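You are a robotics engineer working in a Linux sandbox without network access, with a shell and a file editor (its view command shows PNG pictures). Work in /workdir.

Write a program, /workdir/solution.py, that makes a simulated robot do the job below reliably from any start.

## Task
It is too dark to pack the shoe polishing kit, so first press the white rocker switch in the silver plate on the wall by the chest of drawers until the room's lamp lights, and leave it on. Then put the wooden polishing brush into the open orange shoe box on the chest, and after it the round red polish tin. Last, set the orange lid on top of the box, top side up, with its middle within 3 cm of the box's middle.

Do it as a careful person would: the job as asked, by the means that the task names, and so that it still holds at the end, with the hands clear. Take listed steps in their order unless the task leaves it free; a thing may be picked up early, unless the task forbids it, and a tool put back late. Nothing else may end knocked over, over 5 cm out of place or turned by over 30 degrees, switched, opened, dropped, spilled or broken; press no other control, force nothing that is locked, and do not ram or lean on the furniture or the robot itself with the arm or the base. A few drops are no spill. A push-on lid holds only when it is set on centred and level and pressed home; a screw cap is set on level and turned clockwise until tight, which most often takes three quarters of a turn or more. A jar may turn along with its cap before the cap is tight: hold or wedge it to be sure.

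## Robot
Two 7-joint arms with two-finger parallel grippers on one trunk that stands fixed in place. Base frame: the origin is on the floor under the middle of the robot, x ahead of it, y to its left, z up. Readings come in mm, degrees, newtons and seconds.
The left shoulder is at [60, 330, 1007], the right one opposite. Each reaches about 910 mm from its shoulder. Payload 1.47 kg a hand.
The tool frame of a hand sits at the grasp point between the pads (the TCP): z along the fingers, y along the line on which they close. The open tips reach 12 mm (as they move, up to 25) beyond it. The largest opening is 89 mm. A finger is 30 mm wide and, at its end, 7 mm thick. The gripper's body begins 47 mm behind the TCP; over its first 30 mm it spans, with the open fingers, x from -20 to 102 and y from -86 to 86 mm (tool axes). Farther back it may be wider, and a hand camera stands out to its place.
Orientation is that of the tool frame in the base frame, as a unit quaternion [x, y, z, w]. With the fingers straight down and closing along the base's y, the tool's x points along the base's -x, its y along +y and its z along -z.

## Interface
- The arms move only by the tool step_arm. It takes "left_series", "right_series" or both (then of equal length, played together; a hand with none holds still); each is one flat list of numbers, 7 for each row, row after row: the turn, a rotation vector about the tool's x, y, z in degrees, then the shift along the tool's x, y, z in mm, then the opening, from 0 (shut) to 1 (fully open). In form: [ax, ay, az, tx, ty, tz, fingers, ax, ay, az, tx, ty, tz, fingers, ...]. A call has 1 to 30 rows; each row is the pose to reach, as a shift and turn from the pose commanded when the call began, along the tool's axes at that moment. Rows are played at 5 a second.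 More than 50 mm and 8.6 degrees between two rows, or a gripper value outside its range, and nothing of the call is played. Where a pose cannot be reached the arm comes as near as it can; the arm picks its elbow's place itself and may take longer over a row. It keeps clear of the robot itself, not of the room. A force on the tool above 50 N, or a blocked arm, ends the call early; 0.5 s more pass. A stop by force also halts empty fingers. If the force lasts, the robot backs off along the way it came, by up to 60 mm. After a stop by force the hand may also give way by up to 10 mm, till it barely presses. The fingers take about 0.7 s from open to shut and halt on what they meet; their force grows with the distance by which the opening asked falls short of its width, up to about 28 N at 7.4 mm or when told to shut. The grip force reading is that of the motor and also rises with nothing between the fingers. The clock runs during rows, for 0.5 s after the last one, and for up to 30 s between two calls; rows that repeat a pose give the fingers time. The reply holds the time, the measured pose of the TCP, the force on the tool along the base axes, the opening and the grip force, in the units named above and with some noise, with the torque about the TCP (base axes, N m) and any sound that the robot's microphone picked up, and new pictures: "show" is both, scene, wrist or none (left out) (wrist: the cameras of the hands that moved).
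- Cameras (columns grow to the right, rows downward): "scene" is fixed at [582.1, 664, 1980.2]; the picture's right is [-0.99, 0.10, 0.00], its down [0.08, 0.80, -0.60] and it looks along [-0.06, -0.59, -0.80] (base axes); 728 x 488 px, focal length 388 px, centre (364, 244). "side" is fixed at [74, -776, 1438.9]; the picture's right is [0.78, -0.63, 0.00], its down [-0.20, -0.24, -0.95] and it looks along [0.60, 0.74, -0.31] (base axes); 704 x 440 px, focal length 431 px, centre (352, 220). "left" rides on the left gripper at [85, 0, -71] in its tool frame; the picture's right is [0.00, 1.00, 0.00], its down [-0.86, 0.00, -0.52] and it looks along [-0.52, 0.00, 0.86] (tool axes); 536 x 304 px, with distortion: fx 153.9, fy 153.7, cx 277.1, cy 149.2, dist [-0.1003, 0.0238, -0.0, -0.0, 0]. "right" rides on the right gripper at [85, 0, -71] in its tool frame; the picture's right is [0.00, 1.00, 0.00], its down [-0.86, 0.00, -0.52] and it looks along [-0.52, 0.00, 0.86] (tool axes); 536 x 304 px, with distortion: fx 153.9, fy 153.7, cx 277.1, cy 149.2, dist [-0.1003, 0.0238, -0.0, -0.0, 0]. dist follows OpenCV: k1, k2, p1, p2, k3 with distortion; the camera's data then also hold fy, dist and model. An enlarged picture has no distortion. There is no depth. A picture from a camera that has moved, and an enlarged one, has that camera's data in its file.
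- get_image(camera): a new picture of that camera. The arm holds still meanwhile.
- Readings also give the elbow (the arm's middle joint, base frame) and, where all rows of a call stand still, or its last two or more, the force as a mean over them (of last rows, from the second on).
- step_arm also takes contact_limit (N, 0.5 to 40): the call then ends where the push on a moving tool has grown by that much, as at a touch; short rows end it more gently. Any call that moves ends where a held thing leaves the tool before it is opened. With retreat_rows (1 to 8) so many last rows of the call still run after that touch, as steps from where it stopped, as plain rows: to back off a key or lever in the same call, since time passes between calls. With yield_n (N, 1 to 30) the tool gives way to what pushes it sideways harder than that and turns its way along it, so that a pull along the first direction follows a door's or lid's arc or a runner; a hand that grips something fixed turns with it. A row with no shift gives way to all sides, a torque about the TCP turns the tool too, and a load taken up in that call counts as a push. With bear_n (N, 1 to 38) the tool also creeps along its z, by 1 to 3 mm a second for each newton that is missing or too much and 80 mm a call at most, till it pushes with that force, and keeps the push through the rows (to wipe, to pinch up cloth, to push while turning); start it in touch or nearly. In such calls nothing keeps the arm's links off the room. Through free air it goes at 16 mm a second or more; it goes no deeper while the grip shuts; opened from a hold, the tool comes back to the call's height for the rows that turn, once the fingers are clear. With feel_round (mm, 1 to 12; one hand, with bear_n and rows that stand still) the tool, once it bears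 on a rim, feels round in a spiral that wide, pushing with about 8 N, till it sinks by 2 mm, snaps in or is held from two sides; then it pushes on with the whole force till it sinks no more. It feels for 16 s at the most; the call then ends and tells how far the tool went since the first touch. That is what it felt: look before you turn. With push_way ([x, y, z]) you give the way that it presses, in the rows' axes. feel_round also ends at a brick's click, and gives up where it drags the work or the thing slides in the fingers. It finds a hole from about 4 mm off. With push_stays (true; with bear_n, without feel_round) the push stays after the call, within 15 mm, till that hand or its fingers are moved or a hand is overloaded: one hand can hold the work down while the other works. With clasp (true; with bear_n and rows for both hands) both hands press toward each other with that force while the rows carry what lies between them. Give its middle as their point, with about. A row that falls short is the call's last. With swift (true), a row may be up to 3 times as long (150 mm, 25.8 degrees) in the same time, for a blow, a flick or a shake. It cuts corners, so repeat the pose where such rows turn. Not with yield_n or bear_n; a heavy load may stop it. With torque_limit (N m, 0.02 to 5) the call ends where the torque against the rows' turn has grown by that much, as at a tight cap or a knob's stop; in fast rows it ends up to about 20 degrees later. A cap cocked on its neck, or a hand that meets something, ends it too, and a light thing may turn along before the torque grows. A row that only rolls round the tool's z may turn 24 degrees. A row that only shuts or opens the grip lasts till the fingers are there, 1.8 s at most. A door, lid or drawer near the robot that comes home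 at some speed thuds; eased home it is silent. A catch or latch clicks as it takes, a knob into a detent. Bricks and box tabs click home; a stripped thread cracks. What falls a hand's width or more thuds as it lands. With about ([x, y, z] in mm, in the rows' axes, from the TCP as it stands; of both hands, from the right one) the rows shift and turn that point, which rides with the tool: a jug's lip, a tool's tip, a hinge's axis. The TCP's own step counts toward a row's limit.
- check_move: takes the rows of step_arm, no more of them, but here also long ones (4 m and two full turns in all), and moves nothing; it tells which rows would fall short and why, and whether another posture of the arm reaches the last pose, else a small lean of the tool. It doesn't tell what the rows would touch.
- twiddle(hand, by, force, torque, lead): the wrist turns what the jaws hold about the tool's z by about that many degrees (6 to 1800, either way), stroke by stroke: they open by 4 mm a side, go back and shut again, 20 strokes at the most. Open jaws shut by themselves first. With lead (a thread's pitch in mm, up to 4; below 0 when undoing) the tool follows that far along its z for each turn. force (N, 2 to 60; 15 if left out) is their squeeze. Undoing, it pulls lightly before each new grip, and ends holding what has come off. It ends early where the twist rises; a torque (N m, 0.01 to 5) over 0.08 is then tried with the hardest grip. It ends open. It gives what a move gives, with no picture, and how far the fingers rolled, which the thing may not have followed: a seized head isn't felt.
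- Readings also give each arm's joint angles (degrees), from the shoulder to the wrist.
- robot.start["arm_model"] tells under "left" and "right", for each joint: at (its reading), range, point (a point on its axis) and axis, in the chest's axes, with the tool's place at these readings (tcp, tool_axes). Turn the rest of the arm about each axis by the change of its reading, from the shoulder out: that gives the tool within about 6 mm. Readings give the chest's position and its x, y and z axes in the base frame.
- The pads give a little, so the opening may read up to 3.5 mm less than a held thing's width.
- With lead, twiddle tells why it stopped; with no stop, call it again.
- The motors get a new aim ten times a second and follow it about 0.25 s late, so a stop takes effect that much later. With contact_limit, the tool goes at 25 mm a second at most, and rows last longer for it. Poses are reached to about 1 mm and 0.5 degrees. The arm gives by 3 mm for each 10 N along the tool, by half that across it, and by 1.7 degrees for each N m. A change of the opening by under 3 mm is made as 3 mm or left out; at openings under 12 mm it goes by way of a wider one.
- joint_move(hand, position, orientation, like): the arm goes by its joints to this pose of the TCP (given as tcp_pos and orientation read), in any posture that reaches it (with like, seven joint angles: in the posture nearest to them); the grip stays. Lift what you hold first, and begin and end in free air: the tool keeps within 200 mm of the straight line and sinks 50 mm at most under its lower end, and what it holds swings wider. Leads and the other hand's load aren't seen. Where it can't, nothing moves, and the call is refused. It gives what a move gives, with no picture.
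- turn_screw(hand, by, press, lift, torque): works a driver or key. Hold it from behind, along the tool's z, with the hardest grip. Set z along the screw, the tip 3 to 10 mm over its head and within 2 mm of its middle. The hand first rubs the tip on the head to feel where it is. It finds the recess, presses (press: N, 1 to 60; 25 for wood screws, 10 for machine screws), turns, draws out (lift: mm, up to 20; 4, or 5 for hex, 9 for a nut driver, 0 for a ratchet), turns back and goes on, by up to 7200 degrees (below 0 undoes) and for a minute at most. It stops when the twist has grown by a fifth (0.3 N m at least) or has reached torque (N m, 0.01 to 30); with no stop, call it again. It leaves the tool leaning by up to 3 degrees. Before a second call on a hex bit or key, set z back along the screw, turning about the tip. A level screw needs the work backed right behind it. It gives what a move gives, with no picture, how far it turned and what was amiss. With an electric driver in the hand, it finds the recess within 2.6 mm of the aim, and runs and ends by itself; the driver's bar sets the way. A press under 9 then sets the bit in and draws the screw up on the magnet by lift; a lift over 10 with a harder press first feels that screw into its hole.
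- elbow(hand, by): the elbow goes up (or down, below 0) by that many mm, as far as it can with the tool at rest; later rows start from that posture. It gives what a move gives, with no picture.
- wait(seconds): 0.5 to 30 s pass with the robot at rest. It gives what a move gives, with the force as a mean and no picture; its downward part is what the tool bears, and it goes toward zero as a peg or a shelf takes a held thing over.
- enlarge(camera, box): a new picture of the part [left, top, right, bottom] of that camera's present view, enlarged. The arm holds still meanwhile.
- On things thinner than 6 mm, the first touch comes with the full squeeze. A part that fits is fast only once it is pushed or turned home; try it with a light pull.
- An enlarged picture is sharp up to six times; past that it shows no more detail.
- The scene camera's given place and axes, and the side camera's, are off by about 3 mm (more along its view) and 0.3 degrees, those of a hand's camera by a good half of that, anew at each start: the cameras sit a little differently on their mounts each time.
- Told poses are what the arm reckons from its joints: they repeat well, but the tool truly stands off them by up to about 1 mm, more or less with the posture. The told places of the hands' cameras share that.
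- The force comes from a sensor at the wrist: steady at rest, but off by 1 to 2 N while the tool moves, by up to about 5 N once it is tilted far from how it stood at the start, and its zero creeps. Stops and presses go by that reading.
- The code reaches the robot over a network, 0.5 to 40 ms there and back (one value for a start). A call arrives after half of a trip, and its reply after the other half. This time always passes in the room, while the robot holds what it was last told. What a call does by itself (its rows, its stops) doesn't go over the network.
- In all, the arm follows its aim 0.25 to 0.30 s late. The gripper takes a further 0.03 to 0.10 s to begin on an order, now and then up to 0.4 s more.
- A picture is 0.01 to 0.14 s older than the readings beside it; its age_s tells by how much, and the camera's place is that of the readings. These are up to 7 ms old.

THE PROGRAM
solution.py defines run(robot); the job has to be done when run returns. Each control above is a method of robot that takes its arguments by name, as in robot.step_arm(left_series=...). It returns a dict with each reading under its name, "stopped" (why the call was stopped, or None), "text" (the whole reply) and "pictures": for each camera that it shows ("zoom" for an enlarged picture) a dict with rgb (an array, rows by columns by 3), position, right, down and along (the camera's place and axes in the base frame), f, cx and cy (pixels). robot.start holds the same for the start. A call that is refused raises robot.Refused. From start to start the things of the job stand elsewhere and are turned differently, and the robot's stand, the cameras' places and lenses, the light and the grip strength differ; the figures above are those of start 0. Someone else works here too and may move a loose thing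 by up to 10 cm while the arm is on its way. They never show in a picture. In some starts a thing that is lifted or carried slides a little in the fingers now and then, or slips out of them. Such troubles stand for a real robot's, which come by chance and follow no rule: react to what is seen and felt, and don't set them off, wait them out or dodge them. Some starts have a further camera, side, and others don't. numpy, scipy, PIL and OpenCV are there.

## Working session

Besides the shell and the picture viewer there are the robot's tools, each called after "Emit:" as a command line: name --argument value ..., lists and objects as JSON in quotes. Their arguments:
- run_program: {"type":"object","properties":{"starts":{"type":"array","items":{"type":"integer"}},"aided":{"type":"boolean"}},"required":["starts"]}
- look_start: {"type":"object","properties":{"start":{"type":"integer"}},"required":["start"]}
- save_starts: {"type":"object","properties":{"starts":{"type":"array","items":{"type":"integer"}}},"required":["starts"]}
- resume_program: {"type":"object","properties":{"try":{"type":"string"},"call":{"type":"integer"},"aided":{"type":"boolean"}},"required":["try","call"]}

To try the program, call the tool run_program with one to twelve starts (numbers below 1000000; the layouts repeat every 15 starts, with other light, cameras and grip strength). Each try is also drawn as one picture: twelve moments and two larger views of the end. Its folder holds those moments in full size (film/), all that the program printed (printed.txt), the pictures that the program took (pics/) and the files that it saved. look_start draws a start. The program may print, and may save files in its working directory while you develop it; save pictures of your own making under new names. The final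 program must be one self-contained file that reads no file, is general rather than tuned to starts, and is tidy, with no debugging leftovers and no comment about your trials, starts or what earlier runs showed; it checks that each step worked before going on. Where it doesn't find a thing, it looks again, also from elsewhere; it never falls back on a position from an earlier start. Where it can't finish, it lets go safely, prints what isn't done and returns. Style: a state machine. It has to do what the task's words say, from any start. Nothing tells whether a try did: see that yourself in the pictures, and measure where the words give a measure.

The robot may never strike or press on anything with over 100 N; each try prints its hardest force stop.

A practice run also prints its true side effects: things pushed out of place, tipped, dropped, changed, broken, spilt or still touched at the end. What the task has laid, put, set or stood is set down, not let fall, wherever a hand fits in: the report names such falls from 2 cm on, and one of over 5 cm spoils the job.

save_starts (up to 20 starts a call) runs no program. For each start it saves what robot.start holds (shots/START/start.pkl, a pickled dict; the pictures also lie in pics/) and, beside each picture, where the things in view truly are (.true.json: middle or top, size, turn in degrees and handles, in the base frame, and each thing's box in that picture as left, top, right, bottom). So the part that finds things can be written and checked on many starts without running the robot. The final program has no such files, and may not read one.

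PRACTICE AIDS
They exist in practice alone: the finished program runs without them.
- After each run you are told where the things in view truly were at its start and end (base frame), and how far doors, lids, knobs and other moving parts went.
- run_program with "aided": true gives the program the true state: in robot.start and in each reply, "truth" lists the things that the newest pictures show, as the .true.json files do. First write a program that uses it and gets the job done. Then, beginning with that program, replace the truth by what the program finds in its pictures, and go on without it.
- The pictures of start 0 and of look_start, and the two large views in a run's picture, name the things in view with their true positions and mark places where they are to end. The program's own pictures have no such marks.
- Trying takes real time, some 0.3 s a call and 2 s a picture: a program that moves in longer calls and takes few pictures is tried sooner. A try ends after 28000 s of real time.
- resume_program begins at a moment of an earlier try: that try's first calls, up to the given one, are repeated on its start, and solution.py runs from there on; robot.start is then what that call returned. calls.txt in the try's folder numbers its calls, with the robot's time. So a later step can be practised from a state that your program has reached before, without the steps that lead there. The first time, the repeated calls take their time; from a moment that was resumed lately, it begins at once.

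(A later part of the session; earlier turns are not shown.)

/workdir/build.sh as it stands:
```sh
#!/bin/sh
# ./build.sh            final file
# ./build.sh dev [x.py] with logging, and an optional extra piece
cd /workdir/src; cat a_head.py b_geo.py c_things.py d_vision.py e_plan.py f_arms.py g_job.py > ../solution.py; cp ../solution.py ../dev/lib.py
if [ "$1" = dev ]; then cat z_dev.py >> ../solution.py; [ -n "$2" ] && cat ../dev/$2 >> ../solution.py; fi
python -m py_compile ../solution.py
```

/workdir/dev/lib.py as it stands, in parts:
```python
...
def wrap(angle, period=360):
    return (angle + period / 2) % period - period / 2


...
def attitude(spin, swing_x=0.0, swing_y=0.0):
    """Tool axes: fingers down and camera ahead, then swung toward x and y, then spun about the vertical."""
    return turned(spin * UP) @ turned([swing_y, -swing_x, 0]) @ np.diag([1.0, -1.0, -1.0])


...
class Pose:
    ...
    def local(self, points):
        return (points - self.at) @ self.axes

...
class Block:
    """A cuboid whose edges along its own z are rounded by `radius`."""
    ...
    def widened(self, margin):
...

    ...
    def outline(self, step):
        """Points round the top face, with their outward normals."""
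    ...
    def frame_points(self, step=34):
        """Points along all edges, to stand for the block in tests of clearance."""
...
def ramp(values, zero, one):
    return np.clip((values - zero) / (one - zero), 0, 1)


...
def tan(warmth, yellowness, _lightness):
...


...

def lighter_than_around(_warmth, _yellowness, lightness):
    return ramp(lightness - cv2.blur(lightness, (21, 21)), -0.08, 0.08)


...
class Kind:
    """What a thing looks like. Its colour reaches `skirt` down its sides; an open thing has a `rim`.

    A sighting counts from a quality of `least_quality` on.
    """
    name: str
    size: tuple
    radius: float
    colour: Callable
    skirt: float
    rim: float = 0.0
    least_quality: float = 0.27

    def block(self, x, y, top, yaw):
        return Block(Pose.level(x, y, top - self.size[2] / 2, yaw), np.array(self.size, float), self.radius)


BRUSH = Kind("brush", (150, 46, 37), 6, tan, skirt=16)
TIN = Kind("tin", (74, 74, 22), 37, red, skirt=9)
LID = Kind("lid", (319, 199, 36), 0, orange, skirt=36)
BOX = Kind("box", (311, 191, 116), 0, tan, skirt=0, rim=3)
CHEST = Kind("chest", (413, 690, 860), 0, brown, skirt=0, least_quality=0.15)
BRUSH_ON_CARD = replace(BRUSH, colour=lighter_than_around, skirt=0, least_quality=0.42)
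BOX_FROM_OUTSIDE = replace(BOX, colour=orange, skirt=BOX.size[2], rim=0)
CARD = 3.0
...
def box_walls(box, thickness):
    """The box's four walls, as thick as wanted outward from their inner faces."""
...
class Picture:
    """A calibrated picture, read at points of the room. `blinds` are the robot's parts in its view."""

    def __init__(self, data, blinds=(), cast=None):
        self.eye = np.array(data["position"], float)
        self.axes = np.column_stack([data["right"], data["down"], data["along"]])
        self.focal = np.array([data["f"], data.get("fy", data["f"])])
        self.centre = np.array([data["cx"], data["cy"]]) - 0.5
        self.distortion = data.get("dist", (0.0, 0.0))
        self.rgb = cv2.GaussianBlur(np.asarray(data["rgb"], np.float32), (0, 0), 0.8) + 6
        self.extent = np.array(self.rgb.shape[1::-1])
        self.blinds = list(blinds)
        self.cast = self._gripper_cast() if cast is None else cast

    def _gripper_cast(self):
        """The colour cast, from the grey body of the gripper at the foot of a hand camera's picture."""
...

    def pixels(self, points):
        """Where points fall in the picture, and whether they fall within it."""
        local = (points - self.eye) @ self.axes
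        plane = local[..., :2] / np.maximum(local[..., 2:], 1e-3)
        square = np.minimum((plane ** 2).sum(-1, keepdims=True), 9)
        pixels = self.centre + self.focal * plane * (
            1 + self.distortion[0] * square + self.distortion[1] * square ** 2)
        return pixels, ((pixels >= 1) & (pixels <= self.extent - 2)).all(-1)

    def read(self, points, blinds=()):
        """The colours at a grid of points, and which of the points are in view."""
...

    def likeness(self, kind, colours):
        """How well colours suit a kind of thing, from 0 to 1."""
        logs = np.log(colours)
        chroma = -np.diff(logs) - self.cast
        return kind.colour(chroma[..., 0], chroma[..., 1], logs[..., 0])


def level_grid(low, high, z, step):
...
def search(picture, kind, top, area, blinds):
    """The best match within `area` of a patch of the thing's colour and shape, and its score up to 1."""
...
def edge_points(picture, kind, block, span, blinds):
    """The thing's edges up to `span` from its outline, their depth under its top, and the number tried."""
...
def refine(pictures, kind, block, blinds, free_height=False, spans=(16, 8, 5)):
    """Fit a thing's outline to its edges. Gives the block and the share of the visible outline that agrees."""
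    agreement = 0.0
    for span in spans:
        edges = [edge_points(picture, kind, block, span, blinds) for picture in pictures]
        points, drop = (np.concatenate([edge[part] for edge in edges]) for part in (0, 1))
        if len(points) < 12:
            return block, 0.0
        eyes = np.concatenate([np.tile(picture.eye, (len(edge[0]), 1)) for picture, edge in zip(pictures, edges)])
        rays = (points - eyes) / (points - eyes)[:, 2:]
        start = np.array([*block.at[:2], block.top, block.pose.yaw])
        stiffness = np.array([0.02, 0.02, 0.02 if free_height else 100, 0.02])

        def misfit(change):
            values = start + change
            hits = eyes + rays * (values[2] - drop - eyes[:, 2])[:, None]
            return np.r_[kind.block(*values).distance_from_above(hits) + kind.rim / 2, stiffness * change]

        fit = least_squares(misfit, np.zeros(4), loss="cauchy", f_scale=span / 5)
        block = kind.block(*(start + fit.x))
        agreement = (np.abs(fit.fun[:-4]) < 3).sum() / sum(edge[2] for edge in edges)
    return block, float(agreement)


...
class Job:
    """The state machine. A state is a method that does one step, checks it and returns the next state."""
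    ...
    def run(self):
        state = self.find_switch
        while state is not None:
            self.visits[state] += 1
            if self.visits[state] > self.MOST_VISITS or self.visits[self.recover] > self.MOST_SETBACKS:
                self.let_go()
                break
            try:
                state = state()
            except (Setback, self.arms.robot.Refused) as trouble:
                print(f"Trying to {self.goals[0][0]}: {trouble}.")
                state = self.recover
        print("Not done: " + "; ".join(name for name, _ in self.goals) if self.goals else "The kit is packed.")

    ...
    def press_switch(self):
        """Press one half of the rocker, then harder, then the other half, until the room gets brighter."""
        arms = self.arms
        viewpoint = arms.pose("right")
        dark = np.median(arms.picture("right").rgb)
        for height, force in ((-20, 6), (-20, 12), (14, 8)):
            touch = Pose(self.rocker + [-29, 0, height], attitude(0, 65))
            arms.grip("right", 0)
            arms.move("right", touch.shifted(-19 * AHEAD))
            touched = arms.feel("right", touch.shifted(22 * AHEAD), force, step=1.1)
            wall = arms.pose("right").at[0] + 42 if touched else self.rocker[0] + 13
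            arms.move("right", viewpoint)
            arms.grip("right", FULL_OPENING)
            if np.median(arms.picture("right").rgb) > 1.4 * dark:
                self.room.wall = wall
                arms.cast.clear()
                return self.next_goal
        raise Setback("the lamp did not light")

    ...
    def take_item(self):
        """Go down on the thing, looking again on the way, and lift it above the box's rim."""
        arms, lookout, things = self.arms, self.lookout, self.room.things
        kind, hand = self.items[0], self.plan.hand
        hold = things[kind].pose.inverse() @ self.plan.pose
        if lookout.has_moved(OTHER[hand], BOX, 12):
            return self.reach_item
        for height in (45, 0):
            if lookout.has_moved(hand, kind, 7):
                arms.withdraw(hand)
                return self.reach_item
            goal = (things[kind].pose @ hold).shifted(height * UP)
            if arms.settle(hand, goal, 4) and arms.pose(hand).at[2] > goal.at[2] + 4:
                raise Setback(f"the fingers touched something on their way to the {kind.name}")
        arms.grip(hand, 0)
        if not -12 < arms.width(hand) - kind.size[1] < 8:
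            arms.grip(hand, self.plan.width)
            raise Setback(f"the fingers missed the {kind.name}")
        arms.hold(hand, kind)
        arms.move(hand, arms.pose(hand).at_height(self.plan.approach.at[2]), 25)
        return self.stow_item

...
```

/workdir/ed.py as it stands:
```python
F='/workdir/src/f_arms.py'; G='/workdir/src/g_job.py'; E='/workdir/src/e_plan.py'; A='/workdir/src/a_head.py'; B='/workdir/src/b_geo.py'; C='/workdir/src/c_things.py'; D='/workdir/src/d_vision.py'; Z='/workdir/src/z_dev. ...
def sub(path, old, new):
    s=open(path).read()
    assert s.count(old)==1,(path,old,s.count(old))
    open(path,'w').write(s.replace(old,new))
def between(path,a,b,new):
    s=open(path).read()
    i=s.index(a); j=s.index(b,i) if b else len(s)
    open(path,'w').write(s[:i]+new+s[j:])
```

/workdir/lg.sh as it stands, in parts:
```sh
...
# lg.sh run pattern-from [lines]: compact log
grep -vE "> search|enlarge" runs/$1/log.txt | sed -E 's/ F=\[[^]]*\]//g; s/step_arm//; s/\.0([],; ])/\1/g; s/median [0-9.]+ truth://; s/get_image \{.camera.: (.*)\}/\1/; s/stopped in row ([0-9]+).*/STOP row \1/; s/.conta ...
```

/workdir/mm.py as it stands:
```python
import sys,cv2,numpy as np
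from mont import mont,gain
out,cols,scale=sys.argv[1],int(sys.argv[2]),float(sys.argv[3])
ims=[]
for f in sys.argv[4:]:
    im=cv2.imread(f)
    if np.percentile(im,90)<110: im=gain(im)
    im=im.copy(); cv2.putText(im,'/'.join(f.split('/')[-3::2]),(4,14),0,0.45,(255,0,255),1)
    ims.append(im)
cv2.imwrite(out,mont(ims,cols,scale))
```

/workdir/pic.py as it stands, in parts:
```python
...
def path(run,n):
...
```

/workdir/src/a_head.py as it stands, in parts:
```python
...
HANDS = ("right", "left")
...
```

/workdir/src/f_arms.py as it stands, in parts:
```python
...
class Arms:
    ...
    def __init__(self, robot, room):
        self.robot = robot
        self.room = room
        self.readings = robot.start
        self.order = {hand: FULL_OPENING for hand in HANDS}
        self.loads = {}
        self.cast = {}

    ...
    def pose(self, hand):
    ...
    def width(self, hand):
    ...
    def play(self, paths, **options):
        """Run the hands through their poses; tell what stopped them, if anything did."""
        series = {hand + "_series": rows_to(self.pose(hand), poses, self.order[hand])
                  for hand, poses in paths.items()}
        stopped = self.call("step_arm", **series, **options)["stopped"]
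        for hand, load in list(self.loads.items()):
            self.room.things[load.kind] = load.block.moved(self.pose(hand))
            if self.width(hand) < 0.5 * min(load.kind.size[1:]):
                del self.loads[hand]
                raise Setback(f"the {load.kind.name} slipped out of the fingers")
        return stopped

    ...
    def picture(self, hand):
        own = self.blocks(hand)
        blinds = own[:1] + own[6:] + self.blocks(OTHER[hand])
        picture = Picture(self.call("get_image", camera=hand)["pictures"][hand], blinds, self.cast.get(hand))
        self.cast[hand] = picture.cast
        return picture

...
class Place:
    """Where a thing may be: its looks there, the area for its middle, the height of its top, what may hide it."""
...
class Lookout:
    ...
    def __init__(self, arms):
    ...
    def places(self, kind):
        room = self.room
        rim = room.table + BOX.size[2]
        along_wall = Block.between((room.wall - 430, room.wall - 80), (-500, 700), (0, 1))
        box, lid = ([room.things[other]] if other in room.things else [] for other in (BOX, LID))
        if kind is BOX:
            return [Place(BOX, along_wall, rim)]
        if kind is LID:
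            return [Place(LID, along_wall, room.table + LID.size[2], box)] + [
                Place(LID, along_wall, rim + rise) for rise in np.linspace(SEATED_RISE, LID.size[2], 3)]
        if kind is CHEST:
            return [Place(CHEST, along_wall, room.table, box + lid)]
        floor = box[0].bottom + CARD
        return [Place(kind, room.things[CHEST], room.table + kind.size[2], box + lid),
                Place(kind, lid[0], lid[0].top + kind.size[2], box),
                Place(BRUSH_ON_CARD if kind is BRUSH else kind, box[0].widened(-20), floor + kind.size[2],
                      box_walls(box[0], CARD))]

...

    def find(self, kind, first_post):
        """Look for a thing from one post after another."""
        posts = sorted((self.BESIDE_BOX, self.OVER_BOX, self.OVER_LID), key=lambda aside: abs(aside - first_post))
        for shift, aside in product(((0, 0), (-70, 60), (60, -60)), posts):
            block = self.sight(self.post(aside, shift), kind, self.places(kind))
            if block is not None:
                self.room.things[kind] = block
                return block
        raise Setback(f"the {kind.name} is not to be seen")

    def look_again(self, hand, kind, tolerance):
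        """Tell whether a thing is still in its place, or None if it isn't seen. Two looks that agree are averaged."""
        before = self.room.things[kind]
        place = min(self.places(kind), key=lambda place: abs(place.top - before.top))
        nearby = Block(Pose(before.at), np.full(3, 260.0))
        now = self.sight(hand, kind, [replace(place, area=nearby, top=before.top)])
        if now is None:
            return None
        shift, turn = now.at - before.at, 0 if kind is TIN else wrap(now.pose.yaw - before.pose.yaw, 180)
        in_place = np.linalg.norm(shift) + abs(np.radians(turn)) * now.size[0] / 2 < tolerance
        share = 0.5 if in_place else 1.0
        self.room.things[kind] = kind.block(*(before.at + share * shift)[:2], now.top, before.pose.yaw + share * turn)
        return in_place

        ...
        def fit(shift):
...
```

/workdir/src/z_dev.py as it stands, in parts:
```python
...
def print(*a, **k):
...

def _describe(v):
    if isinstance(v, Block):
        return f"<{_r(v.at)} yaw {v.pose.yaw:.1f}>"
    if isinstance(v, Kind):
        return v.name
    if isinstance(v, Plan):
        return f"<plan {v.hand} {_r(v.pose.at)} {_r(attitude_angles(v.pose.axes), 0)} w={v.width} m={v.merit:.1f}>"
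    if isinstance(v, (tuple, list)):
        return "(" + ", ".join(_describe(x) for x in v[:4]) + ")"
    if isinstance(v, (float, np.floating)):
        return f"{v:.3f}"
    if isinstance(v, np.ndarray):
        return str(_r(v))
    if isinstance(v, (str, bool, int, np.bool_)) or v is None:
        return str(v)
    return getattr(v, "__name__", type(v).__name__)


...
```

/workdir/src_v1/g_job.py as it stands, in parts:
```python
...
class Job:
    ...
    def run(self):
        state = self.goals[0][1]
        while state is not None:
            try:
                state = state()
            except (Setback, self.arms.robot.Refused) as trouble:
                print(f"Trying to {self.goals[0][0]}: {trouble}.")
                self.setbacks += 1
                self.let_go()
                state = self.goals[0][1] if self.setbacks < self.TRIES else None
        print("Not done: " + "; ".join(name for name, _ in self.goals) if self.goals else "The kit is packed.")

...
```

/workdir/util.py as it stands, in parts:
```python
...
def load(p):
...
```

View /workdir/m.png

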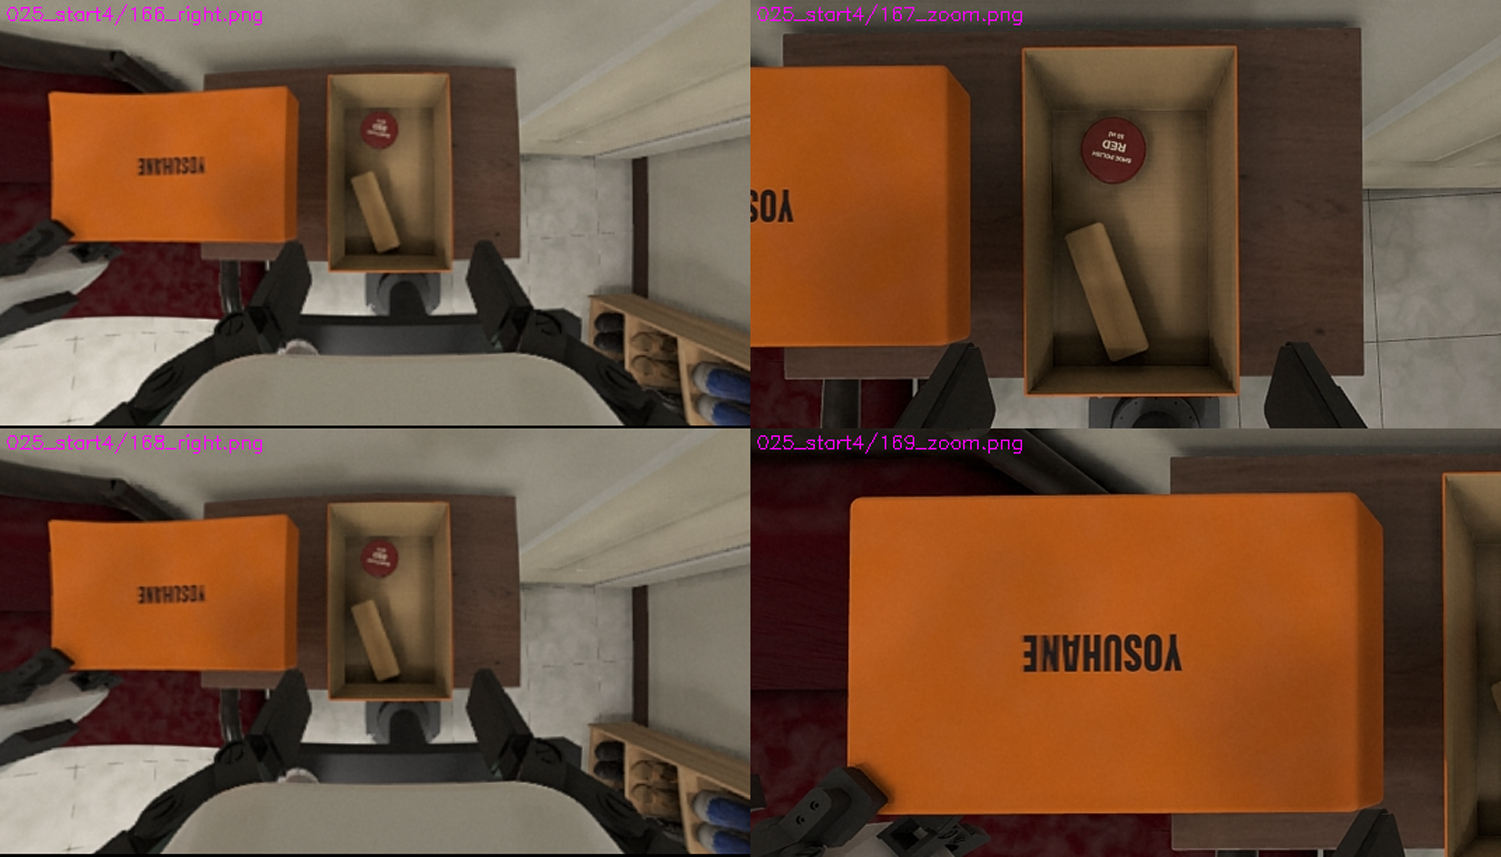

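```bash
cd /workdir && rm m.png; python mm.py m.png 3 1.0 $(python pic.py 025_start9 63 64 65 69 71 79) && echo ok
```

```text
ok
```

View /workdir/m.png

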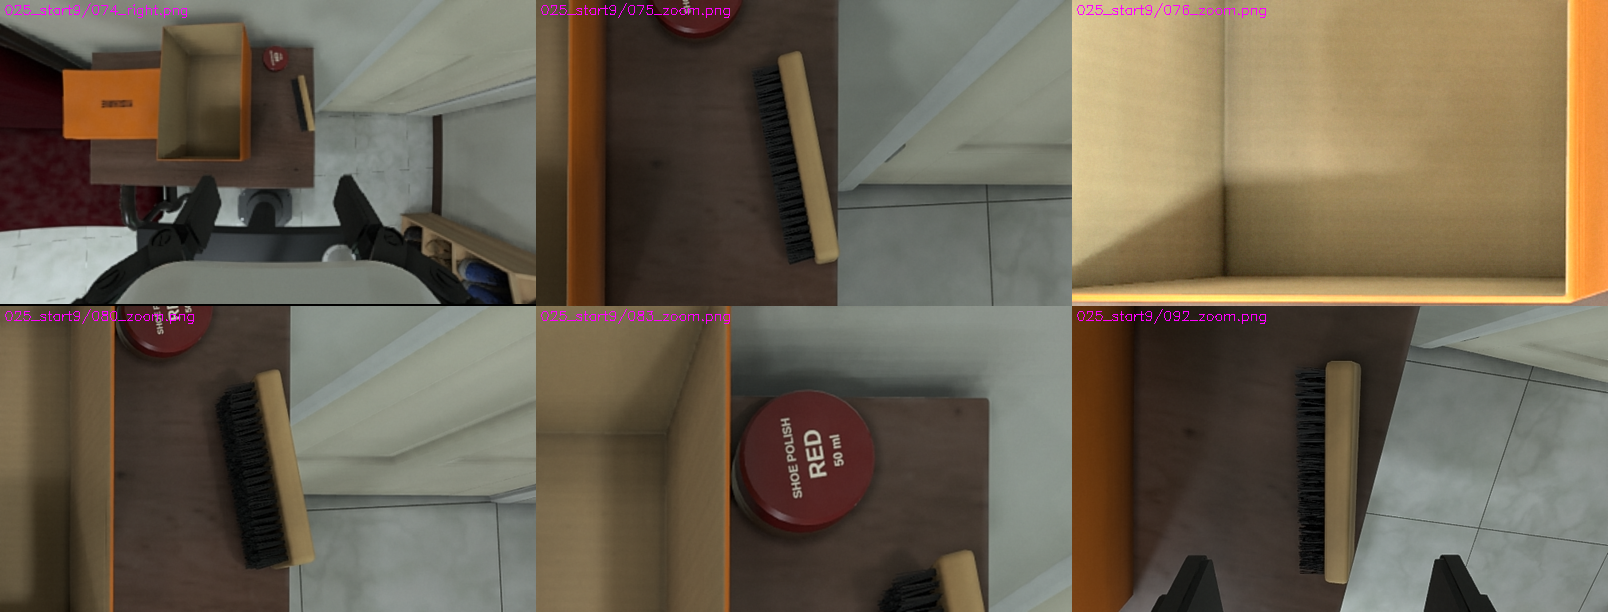

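```bash
cd /workdir && ./build.sh && cat > dev/vv.py <<'E'
import sys,re; sys.path.insert(0,'/workdir/dev'); sys.path.insert(0,'/workdir')
from lib import *
from util import load
from pic import files,path
np.set_printoptions(suppress=True,precision=2,linewidth=200)
def data(run,n): return load(path(run,n)[:-4])
def truths(run):
    out={}
    for l in open(f'/workdir/runs/{run}/log.txt'):
        m=re.search(r'#(\d+) get_image .*\'(left|right)\'',l)
        if m: out[int(m[1])]=(m[2],{k:(np.array(eval(c)),float(y),int(t or 0)) for k,c,y,t in re.findall(r'(\w+) (\[[^\]]*\]) (-?[\d.]+)(?: TILT (\d+))?;',l)})
    return out
def lit(run):
    """number of the first call after the lamp is on"""
    on=False
    for l in open(f'/workdir/runs/{run}/log.txt'):
        if 'press_switch -> next' in l: on=True
        m=re.search(r'#(\d+) get_image .*right',l)
        if on and m: return int(m[1])
def draw(pic,kind,block,blinds=(),span=8):
    im=np.clip((pic.rgb-6)*1.6,0,255).astype(np.uint8)[...,::-1].copy()
    for p in pic.pixels(block.outline(6)[0])[0]: cv2.circle(im,tuple(int(round(v)) for v in p),0,(255,255,0),-1)
    pts=edge_points(pic,kind,block,span,list(blinds))[0]
    if len(pts):
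        for p in pic.pixels(pts)[0]: cv2.circle(im,tuple(int(round(v)) for v in p),1,(255,0,255),-1)
    return im
E
cat > dev/c2.py <<'E'
from vv import *
for s in (0,4,5,6,7,8,9,11,12,13,14,15):
    run=f'025_start{s}'; n=lit(run); p=Picture(data(run,n)); T=truths(run)[n][1]
    g=np.log(np.median(p.rgb[-20:,217:337],axis=(0,1)))
    def at(pt,r=12):
        c,_=p.read(level_grid(np.array(pt[:2])-r,np.array(pt[:2])+r,pt[2],3)); l=np.log(np.median(c,axis=(0,1))); return np.r_[-np.diff(l)-p.cast,l[0]-g[0]]
    b=T['box'][0]
    print(s,np.exp(g).round(),'table',at([b[0]-120,b[1]+150,860]),'floor',at([b[0],b[1],863]),'wall',at([T['lid'][0][0]+300,-100,1000]))
run='025_start9'; full=Picture(data(run,lit(run))); g=np.log(np.median(full.rgb[-20:,217:337],axis=(0,1)))
for n,boxes in ((64,[(235,100,250,160),(150,100,200,160),(100,150,130,200)]),(79,[(230,100,250,200),(205,100,220,200),(75,100,100,200),(400,100,450,200)])):
    p=Picture(data(run,n),cast=full.cast)
    for x0,y0,x1,y1 in boxes:
        l=np.log(p.rgb[y0:y1,x0:x1].reshape(-1,3)); v=np.c_[-np.diff(l)-p.cast,l[:,0]-g[0]]
        print(n,(x0,y0),np.percentile(v,[10,50,90],axis=0).T.ravel())
E
python dev/c2.py
```

```text
0 [142. 140. 127.] table [ 0.28  0.09 -0.71] floor [ 0.18  0.23 -0.07] wall [0.   0.   0.03]
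4 [158. 153. 136.] table [ 0.26  0.13 -0.59] floor [ 0.18  0.25 -0.29] wall [0. 0. 0.]
5 [172. 161. 140.] table [ 0.27  0.11 -0.66] floor [ 0.18  0.23 -0.08] wall [0.01 0.01 0.04]
6 [153. 149. 131.] table [ 0.26  0.12 -0.67] floor [ 0.17  0.24 -0.03] wall [-0.    0.01  0.05]
7 [136. 130. 113.] table [ 0.3   0.1  -0.55] floor [ 0.18  0.22 -0.06] wall [0.01 0.   0.06]
8 [157. 157. 149.] table [ 0.3   0.16 -0.49] floor [ 0.17  0.23 -0.24] wall [0.   0.01 0.04]
9 [133. 140. 131.] table [ 0.31  0.15 -0.67] floor [ 0.18  0.24 -0.15] wall [0.   0.   0.06]
11 [156. 153. 138.] table [ 0.29  0.17 -0.61] floor [ 0.18  0.24 -0.1 ] wall [0.01 0.01 0.08]
12 [135. 135. 123.] table [ 0.25  0.09 -0.55] floor [ 0.18  0.22 -0.05] wall [0.01 0.   0.13]
13 [150. 143. 125.] table [ 0.3   0.18 -0.69] floor [ 0.17  0.23 -0.14] wall [-0.    0.01 -0.06]
14 [168. 162. 144.] table [ 0.27  0.23 -0.48] floor [ 0.17  0.24 -0.1 ] wall [0.   0.01 0.05]
15 [161. 159. 144.] table [ 0.28  0.11 -0.66] floor [ 0.17  0.23 -0.07] wall [0.01 0.01 0.03]
64 (235, 100) [-0.02  0.01  0.04 -0.07 -0.06 -0.04 -2.21 -1.68 -1.46]
64 (150, 100) [ 0.21  0.22  0.23  0.06  0.07  0.08 -0.72 -0.66 -0.61]
64 (100, 150) [ 0.2   0.22  0.24  0.09  0.11  0.13 -1.14 -1.05 -0.93]
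79 (230, 100) [-0.02  0.01  0.03 -0.08 -0.07 -0.05 -2.39 -1.74 -1.4 ]
79 (205, 100) [ 0.17  0.2   0.22  0.04  0.06  0.07 -0.83 -0.76 -0.69]
79 (75, 100) [ 0.29  0.31  0.33  0.11  0.13  0.15 -0.85 -0.81 -0.77]
79 (400, 100) [-0.01 -0.01  0.   -0.04 -0.02 -0.01 -0.1  -0.02  0.1 ]
```

```bash
cd /workdir && python - <<'E'
from ed import *
sub(C,'''def lighter_than_around(''','''def grey(warmth, yellowness, _lightness):
    return ramp(np.abs(warmth), 0.16, 0.08) * ramp(np.abs(yellowness), 0.2, 0.12)


def black(warmth, yellowness, lightness):
    return grey(warmth, yellowness, lightness) * ramp(lightness, -0.9, -1.3)


def tan_or_black(*colour):
    return np.maximum(tan(*colour), black(*colour))


def lighter_than_around(''')
sub(C,'''    A sighting counts from a quality of `least_quality` on.
''','''    A sighting counts from a quality of `least_quality` on. The outline of a `tumbled` thing is known only roughly.
''')
sub(C,'''    least_quality: float = 0.27
''','''    least_quality: float = 0.27
    tumbled: bool = False
''')
sub(C,'''BOX_FROM_OUTSIDE =''','''BRUSH_TUMBLED = replace(BRUSH, size=(149, 41, 41), colour=tan_or_black, skirt=41, tumbled=True)
BRISTLES = replace(BRUSH, size=(143, 29, 37), colour=black, skirt=25, tumbled=True)
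TIN_TUMBLED = replace(TIN, size=(70, 70, 22), radius=35, colour=grey, tumbled=True)
BOX_FROM_OUTSIDE =''')
sub(D,'''    def __init__(self, data, blinds=(), cast=None):''','''    def __init__(self, data, blinds=(), neutral=None):''')
between(D,'''        self.cast = self._gripper_cast()''','''    def pixels''','''        self.neutral = self._gripper_colour() if neutral is None else neutral

    def _gripper_colour(self):
        """The grey body of the gripper at the foot of a hand camera's picture: the standard for all colours."""
        column = int(self.centre[0])
        return np.median(self.rgb[-20:, column - 60:column + 60], axis=(0, 1))

''')
sub(D,'''        logs = np.log(colours)
        chroma = -np.diff(logs) - self.cast
''','''        logs = np.log(colours / self.neutral)
        chroma = -np.diff(logs)
''')
sub(D,'''(np.abs(fit.fun[:-4]) < 3)''','''(np.abs(fit.fun[:-4]) < (7 if kind.tumbled else 3))''')
s=open(F).read().replace('self.cast','self.neutral').replace('picture.cast','picture.neutral'); open(F,'w').write(s)
sub(G,'arms.cast.clear()','arms.neutral.clear()')
between(F,'''        floor = box[0].bottom + CARD''','''    def find(''','''        on_chest, in_box = ((BRUSH, BRUSH_TUMBLED), (BRUSH_ON_CARD, BRISTLES)) if kind is BRUSH else [(TIN, TIN_TUMBLED)] * 2
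        inside, height = box[0].widened(-20), kind.size[2]
        return ([Place(looks, room.things[CHEST], room.table + height, box + lid) for looks in on_chest]
                + [Place(looks, inside, room.table + CARD + height, box_walls(box[0], CARD)) for looks in in_box]
                + [Place(kind, lid[0], lid[0].top + height, box)])

    def sight(self, hand, kind, places):
        """The thing as seen from where the hand stands, or None."""
        picture = self.arms.picture(hand)
        picture.blinds += [self.room.things[load.kind] for load in self.arms.loads.values() if load.kind is not kind]
        for tumbled in (False, True):
            matches = [(*search(picture, place.looks, place.top, place.area, place.blinds), place)
                       for place in places if place.looks.tumbled == tumbled]
            for block, score, place in sorted(matches, key=lambda match: -match[1])[:2]:
                if score > max(0.3, place.looks.least_quality):
                    outline = block.widened(12).corners if kind is CHEST else block.widened(12).frame_points()
                    close_up = self.arms.close_up(hand, picture, outline)
                    block, agreement = refine([close_up], place.looks, block, place.blinds, kind in (BOX, LID))
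                    top = min((other.top for other in places), key=lambda height: abs(height - block.top))
                    if score * agreement > place.looks.least_quality and abs(top - block.top) < 20:
                        return kind.block(*block.at[:2], top, block.pose.yaw)
        return None

''')
sub(F,'''        place = min(self.places(kind), key=lambda place: abs(place.top - before.top))
        nearby = Block(Pose(before.at), np.full(3, 260.0))
        now = self.sight(hand, kind, [replace(place, area=nearby, top=before.top)])
''','''        places = self.places(kind)
        nearby = Block(Pose(before.at), np.full(3, 260.0))
        now = self.sight(hand, kind, [replace(place, area=nearby, top=before.top) for place in places
                                      if abs(place.top - before.top) < 1]
                         or [Place(looks, nearby, before.top) for looks in {place.looks for place in places}])
''')
sub(G,'''        if not -12 < arms.width(hand) - kind.size[1] < 8:''','''        if not 0.65 < arms.width(hand) / kind.size[1] < 1.15:''')
E
./build.sh dev
cat > dev/c3.py <<'E'
from vv import *
def test(run,ns,kinds,tops,name):
    T=truths(run); neutral=Picture(data(run,lit(run))).neutral
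    for n in ns:
        hand,t=T[n]; c,yaw,tilt=t[name]; p=Picture(data(run,n),neutral=neutral)
        try: z=Picture(data(run,n+1),neutral=neutral)
        except Exception: z=p
        for k,top in zip(kinds,tops):
            b,s=search(p,k,top,Block(Pose(c),np.full(3,260.)),[])
            r,a=refine([z],k,b,[])
            print(n,k.colour.__name__,'tilt',tilt,'score %.2f agree %.2f'%(s,a),'err',(r.at-c)[:2],'%.1f'%wrap(r.pose.yaw-yaw,180))
if __name__=='__main__': test('025_start9',(63,68,78),(BRUSH,BRUSH_TUMBLED,BRISTLES),(897,897,897),'brush')
E
python dev/c3.py
```

```text
63 tan tilt 79 score 0.53 agree 0.20 err [ 0.2  -9.55] -15.5
63 tan_or_black tilt 79 score 0.86 agree 0.65 err [ 0.89 -1.05] -5.7
63 black tilt 79 score 0.42 agree 0.47 err [-4.07  7.84] -7.3
68 tan tilt 79 score 0.55 agree 0.53 err [-2.84  2.36] -0.2
68 tan_or_black tilt 79 score 0.74 agree 0.59 err [-2.73 -0.18] -0.2
68 black tilt 79 score 0.78 agree 0.56 err [-6.14 14.11] -0.0
78 tan tilt 79 score 0.51 agree 0.27 err [-0.5  -9.45] -12.7
78 tan_or_black tilt 79 score 0.86 agree 0.92 err [-4.19 -0.84] -0.2
78 black tilt 79 score 0.55 agree 0.87 err [-119.81 -122.75] -4.3
```

```bash
cd /workdir && cat > dev/slides.py <<'E'
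import sys,re,glob
from vv import *
for run in sys.argv[1:]:
  for d in sorted(glob.glob(f'/workdir/runs/{run}_start*')):
    pose={}; width={}; last={}
    for l in open(d+'/log.txt'):
        for h,p,a,w in re.findall(r'\| (l|r) n=\d+ (\[[^\]]*\]) (\[[^\]]*\]) w=([\d.]+)',l):
            pose[h]=Pose(np.array(eval(p)),attitude(*eval(a))); width[h]=float(w)
            for k in list(last):
                if k[0]==h and abs(float(w)-last[k][2])>4: del last[k]
        m=re.search(r'#(\d+) get_image',l)
        if m:
            for k,c,y,t in re.findall(r'(\w+) (\[[^\]]*\]) (-?[\d.]+)(?: TILT (\d+))?;',l):
                c=np.array(eval(c)); h='l' if k=='lid' else 'r'
                if k=='box' or h not in pose: continue
                held=c[2]>1000 and (k!='lid' or width[h]<45)
                if held:
                    rel=pose[h].local(c); key=(h,k)
                    if t or (key in last and np.linalg.norm(rel-last[key][0])>5) or (key not in last and k!='lid' and np.linalg.norm(rel[[0,2]]-[0,14])>9):
                        print(d.split('/')[-1],m[1],k,'rel',rel.round(),'was',last.get(key,[np.zeros(3)])[0].round(),'tilt',t,'w',width[h])
                    last[key]=(rel,y,width[h])
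E
cd dev; python slides.py 021 025
```

```text
021_start2 90 tin rel [-8. -0. 20.] was [0. 0. 0.] tilt  w 74.1
021_start3 79 brush rel [26. -4. 36.] was [0. 0. 0.] tilt  w 48.8
021_start9 128 lid rel [-70.  -6. 172.] was [-66.  -1. 170.] tilt  w 36.0
025_start0 59 brush rel [ 0.  0. 17.] was [-0. -0. 12.] tilt  w 45.6
025_start11 64 brush rel [-30.   3.  28.] was [0. 0. 0.] tilt  w 48.4
025_start13 59 brush rel [-2.  0. 21.] was [-1. -0. 17.] tilt 3 w 46.0
025_start4 55 brush rel [-5.  4. 25.] was [0. 0. 0.] tilt  w 48.6
025_start4 108 tin rel [-8. -1. 21.] was [0. 0. 0.] tilt  w 73.9
025_start7 377 lid rel [ -2.  -2. 187.] was [  4.  -0. 188.] tilt  w 35.7
```

```bash
cd /workdir && python - <<'E'
from ed import *
sub(F,'''        places = self.places(kind)
        nearby = Block(Pose(before.at), np.full(3, 260.0))
        now = self.sight(hand, kind, [replace(place, area=nearby, top=before.top) for place in places
                                      if abs(place.top - before.top) < 1]
                         or [Place(looks, nearby, before.top) for looks in {place.looks for place in places}])
''','''        nearby = Block(Pose(before.at), np.full(3, 260.0))
        places = [replace(place, area=nearby) for place in self.places(kind) if abs(place.top - before.top) < 0.01]
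        now = self.sight(hand, kind, places or [Place(kind, nearby, before.top)])
''')
sub(G,'''        state = self.find_switch
''','''        state = self.goals[0][1]
''')
sub(Z,'''def _describe(v):''','''def _resumed(robot, wall, goal):
    job = Job(robot)
    job.room.wall = wall
    job.goals = job.goals[goal:]
    job.items = job.items[max(goal - 1, 0):]
    for h in HANDS:
        job.arms.order[h] = job.arms.width(h)
    if goal == 3:
        for k, post in ((BOX, 0), (LID, 290), (CHEST, 0)):
            job.lookout.find(k, post)
    return job


def _truth(robot, name):
    return [t for t in robot.get_image(camera="scene")["truth"] if name in t["name"]][-1]


def _describe(v):''')
E
cat > dev/x_res.py <<'E'


def run(robot):
    _resumed(robot, 799, 1).run()
E
./build.sh dev x_res.py
```

```text
(no output)
```

Emit:
resume_program --try "025_start9" --call 56 --aided true

```text
start 9: the program ran to its end; ended at 370 s after 401 calls; force stops 0; side effects: none; picture: runs/026_start9/film.png
truly, at the start (base frame, mm): light switch rocker middle [786.0, -280.0, 1243.0], turned to -7.0 degrees (shut -7.0, open 7.0); black polishing brush middle [593.0, -120.0, 878.0], turned -167.0 degrees; shoe box middle [610.0, 80.0, 918.0], turned -180.0 degrees; sealed shoe polish tin middle [739.0, -86.0, 871.0], turned 10.0 degrees; box lid middle [610.0, 370.0, 878.0], turned 90.0 degrees
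truly, at the end (base frame, mm): light switch rocker middle [786.0, -280.0, 1243.0], turned to 7.0 degrees (shut -7.0, open 7.0); black polishing brush middle [547.0, 74.0, 886.0], turned 112.0 degrees; shoe box middle [610.0, 80.0, 918.0], turned -180.0 degrees; sealed shoe polish tin middle [739.0, -86.0, 871.0], turned 10.0 degrees; box lid middle [610.0, 370.0, 878.0], turned 90.0 degrees
truly, parts that move: light switch rocker turns from -7 (shut) to 7 (open) degrees: -7 at the start, -7 to 7 on the way, 7 at the end; top chest drawer slides from 0 (shut) to 313 (open) mm: 0 at the start, 0 to 0 on the way, 0 at the end; second chest drawer slides from 0 (shut) to 313 (open) mm: 0 at the start, 0 to 0 on the way, 0 at the end
Trying to put the brush into the box: there is no clear way to take the brush.
Trying to put the brush into the box: the brush is not to be seen.
Trying to put the brush into the box: the brush is not to be seen.
Trying to put the brush into the box: the brush is not to be seen.
Trying to put the brush into the box: the brush is not to be seen.
Trying to put the brush into the box: the brush is not to be seen.
Trying to put the brush into the box: the brush is not to be seen.
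Trying to put the brush into the box: there is no clear way to take the brush.
Not done: put the brush into the box; put the tin into the box; set the lid on the box
```

```bash
cd /workdir && grep -E "brush|Trying|> [a-z_]+ ->|step_arm" runs/026_start9/log.txt | sed -E 's/ F=\[[^]]*\]//g; s/step_arm//; s/\.0([],; ])/\1/g; s/median [0-9.]+ truth://; s/q=.*\]//; s/; box.*#/ #/' | head -90 | cut -c1-150
```

```text
#2 t=87   | l n=1 [442.4, 340.5, 1195] [0, 31, -0] w=88.8   
#4 t=88   | r n=1 [442.7, 49.5, 1196] [-0, 31, 0] w=88.8   
    brush [601, -161, 882] -169 TILT 79 #5 get_image {'camera': 'right'}
#8 t=89   | l n=1 [443.3, 369, 1195.4] [-0, 31, 0] w=88.8   
    brush [601, -161, 882] -169 TILT 79 #9 get_image {'camera': 'left'}
#12 t=91   | r n=1 [443.7, 79.2, 1196] [0, 31, -0] w=88.8   
    brush [601, -161, 882] -169 TILT 79 #13 get_image {'camera': 'right'}
#16 t=93   | r n=4 [442.8, -90.4, 1194.2] [0, 31, 0] w=88.8   
    brush [601, -161, 882] -169 TILT 79 #17 get_image {'camera': 'right'}
  > search brush -> (<[601.4, -167.8, 878.5] yaw 0.0>, 0.531) [0.4s]
  > search brush -> (<[508.3, 104.4, 881.5] yaw -90.0>, 0.404) [0.2s]
  > search brush -> (<[515, 214.9, 914.5] yaw 30.0>, 0.059) [0.2s]
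  > refine brush -> (<[601.1, -170.4, 878.5] yaw -4.2>, 0.205) [0.1s]
  > search brush -> (<[601.4, -161.8, 876.5] yaw 10.0>, 0.862) [0.4s]
  > search brush -> (<[481.3, 5.4, 881.5] yaw -15.0>, 0.189) [0.1s]
  > refine brush -> (<[599.9, -157.8, 876.5] yaw 10.6>, 0.594) [0.1s]
  > find brush -> <[599.9, -157.8, 878.5] yaw 10.6> [1.6s]
    brush [601, -161, 882] -169 TILT 79 #20 get_image {'camera': 'right'}
  > find_item -> reach_item [3.6s]
  > choose -> <plan right [597.3, -158.3, 893.6] [11, 10, -0] w=72 m=34.5> [0.0s]
#24 t=101   | r n=6 [597.1, -159.1, 1035.3] [10, 10, 0] w=88.8   
#25 t=102   | r n=2 [597.1, -159.1, 1035.3] [10, 10, 0] w=72   
  > reach_item -> take_item [2.9s]
    brush [601, -161, 882] -169 TILT 79 #26 get_image {'camera': 'left'}
    brush [601, -161, 882] -169 TILT 79 #28 get_image {'camera': 'right'}
  > search brush -> (<[601.9, -167.8, 878.5] yaw 0.0>, 0.510) [0.2s]
  > refine brush -> (<[601, -169.9, 878.5] yaw -1.2>, 0.265) [0.1s]
  > search brush -> (<[604.9, -161.8, 876.5] yaw 10.0>, 0.856) [0.2s]
  > refine brush -> (<[601.4, -161, 876.5] yaw 10.9>, 0.938) [0.1s]
  > look_again right brush -> True [0.7s]
#31 t=108  {'contact_limit': 4} | r n=20 [597.7, -160.1, 938.2] [11, 10, -0] w=72   
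    brush [601, -161, 882] -169 TILT 79 #32 get_image {'camera': 'right'}
  > search brush -> (<[602.7, -166.4, 878.5] yaw 0.0>, 0.452) [0.1s]
  > refine brush -> (<[596.3, -164.9, 878.5] yaw 1.7>, 0.303) [0.2s]
  > search brush -> (<[602.7, -163.4, 876.5] yaw 10.0>, 0.792) [0.1s]
  > refine brush -> (<[596.7, -163.5, 876.5] yaw 10.5>, 0.914) [0.2s]
  > look_again right brush -> True [0.6s]
#35 t=110  {'contact_limit': 4} | r n=9 [596.1, -161.7, 894.1] [11, 10, 0] w=72   
#36 t=112   | r n=2 [595.9, -162.3, 894.3] [11, 10, 0] w=36.8   
#37 t=114   | r n=6 [596.1, -162.4, 1033.2] [11, 10, 0] w=36.8   
  > take_item -> stow_item [1.5s]
    brush [602, -160, 1022] -169 TILT 90 #38 get_image {'camera': 'right'}
  > search brush -> (<[615.9, -45.5, 1017.4] yaw 0.0>, 0.560) [0.1s]
  > refine brush -> (<[618.4, -32, 1017.4] yaw -1.2>, 0.695) [0.1s]
  > look_again right brush -> False [0.2s]
  > choose -> <plan right [540.3, 77.5, 897.3] [-68, 10, 0] w=58 m=3.1> [0.0s]
#41 t=119   | r n=14 [541.4, 78.6, 1039.2] [-68, 10, 0] w=36.8   
    brush [544, 73, 1028] 112 TILT 91 #42 get_image {'camera': 'left'}
#44 t=126  {'contact_limit': 3} | r n=30 [540.5, 77, 897.9] [-69, 10, 0] w=36.8  stopped in row 30 (right hand): the force on the tool changed by as m
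#45 t=127  {'contact_limit': 3} | r n=3 [540.6, 77.3, 897.9] [-68, 10, 0] w=36.8  stopped in row 2 (right hand): the force on the tool changed by as m
#46 t=128   | r n=2 [540.6, 76.5, 898.2] [-68, 10, 0] w=57.9   
#47 t=130   | r n=6 [539.6, 78.4, 1037] [-68, 10, 0] w=57.9   
  > stow_item -> find_item [0.7s]
#49 t=133   | r n=12 [442.7, 82.5, 1196.2] [-0, 31, -0] w=57.9   
#51 t=136   | r n=2 [442.6, 81.7, 1195.2] [-0, 31, -0] w=88.8   
    brush [547, 74, 886] 112 TILT 79 #52 get_image {'camera': 'right'}
    brush [547, 74, 886] 112 TILT 79 #54 get_image {'camera': 'left'}
    brush [547, 74, 886] 112 TILT 79 #56 get_image {'camera': 'right'}
  > search brush -> (<[469.4, 126.2, 878.5] yaw -90.0>, 0.257) [0.4s]
  > search brush -> (<[592.6, 80.3, 881.5] yaw -65.0>, 0.555) [0.1s]
  > search brush -> (<[679.9, 421.9, 914.5] yaw -90.0>, 0.031) [0.2s]
  > refine brush -> (<[587, 87.3, 881.5] yaw -68.4>, 0.417) [0.2s]
  > search brush -> (<[466.4, 129.2, 876.5] yaw -90.0>, 0.255) [0.4s]
  > search brush -> (<[595.6, 8.3, 881.5] yaw -55.0>, 0.060) [0.1s]
#59 t=141   | r n=4 [443.7, -90.4, 1194.8] [0, 31, -0] w=88.8   
    brush [547, 74, 886] 112 TILT 79 #60 get_image {'camera': 'right'}
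  > search brush -> (<[469.4, 171.2, 878.5] yaw -90.0>, 0.263) [0.4s]
  > search brush -> (<[595.6, 77.3, 881.5] yaw -70.0>, 0.450) [0.1s]
  > search brush -> (<[514.9, 214.9, 914.5] yaw 30.0>, 0.062) [0.1s]
  > refine brush -> (<[593.4, 73.3, 881.5] yaw -68.4>, 0.407) [0.1s]
  > search brush -> (<[370.4, 336.2, 876.5] yaw 0.0>, 0.298) [0.4s]
  > search brush -> (<[478.6, 5.3, 881.5] yaw -15.0>, 0.170) [0.1s]
    brush [547, 74, 886] 112 TILT 79 #62 get_image {'camera': 'left'}
  > search brush -> (<[469.4, -35.8, 878.5] yaw -90.0>, 0.255) [0.4s]
  > search brush -> (<[646.6, 71.3, 881.5] yaw -10.0>, 0.487) [0.1s]
  > search brush -> (<[661.9, 529.9, 914.5] yaw 35.0>, 0.065) [0.2s]
  > refine brush -> (<[641, 70.8, 881.5] yaw 0.4>, 0.258) [0.1s]
  > search brush -> (<[370.4, 231.2, 876.5] yaw -60.0>, 0.285) [0.4s]
  > search brush -> (<[520.6, 149.3, 881.5] yaw -10.0>, 0.250) [0.1s]
#65 t=146   | r n=6 [372.8, 138.5, 1196.8] [0, 31, 0] w=88.8   
    brush [547, 74, 886] 112 TILT 79 #66 get_image {'camera': 'right'}
  > search brush -> (<[475.4, 114.2, 878.5] yaw -90.0>, 0.254) [0.4s]
  > search brush -> (<[586.6, 92.3, 881.5] yaw -70.0>, 0.500) [0.1s]
  > search brush -> (<[709.9, 529.9, 914.5] yaw 55.0>, 0.049) [0.2s]
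  > refine brush -> (<[582.7, 94.2, 881.5] yaw -68.3>, 0.395) [0.1s]
  > search brush -> (<[472.4, 114.2, 876.5] yaw -90.0>, 0.253) [0.4s]
  > search brush -> (<[475.6, 5.3, 881.5] yaw -75.0>, 0.136) [0.1s]
#69 t=148   | r n=4 [372.9, -31.4, 1194.6] [-0, 31, 0] w=88.8   
    brush [547, 74, 886] 112 TILT 79 #70 get_image {'camera': 'right'}
  > search brush -> (<[475.4, 57.2, 878.5] yaw -90.0>, 0.262) [0.3s]
```

```bash
cd /workdir && rm -f m.png; python mm.py m.png 3 1.0 $(python pic.py 026_start9 53 56 57 60 61 63) && echo ok
```

```text
count mismatch 246 224
Traceback (most recent call last):
  File "/workdir/pic.py", line 12, in <module>
    print(' '.join(path(run,int(n)) for n in sys.argv[2:]))
          ~~~~~~~~^^^^^^^^^^^^^^^^^^^^^^^^^^^^^^^^^^^^^^^^
  File "/workdir/pic.py", line 12, in <genexpr>
    print(' '.join(path(run,int(n)) for n in sys.argv[2:]))
                   ~~~~^^^^^^^^^^^^
  File "/workdir/pic.py", line 8, in path
    return fs[calls.index(n)]
              ~~~~~~~~~~~^^^
ValueError: 53 is not in list
Traceback (most recent call last):
  File "/workdir/mm.py", line 10, in <module>
    cv2.imwrite(out,mont(ims,cols,scale))
                    ~~~~^^^^^^^^^^^^^^^^
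  File "/workdir/mont.py", line 5, in mont
    h=max(i.shape[0] for i in ims); w=max(i.shape[1] for i in ims)
ValueError: max() iterable argument is empty
```

View /workdir/m.png

```text
The path /workdir/m.png does not exist. Please provide a valid path.
```

```bash
cd /workdir && cat > pic.py <<'E'
import sys,glob,os,re
def files(run):
    calls=[int(n) for n in re.findall(r'#(\d+) (?:get_image|enlarge)',open(f'/workdir/runs/{run}/log.txt').read())]
    fs=sorted((f for f in glob.glob(f'/workdir/runs/{run}/pics/*.png') if 'scene' not in f and 'side' not in f),key=lambda f:int(os.path.basename(f).split('_')[0]))
    return calls,fs[len(fs)-len(calls):]
def path(run,n):
    calls,fs=files(run)
    return fs[calls.index(n)]
if __name__=='__main__':
    run=sys.argv[1]
    print(' '.join(path(run,int(n)) for n in sys.argv[2:]))
E
rm -f m.png; python mm.py m.png 3 1.0 $(python pic.py 026_start9 53 56 57 60 61 63) && echo ok
```

```text
ok
```

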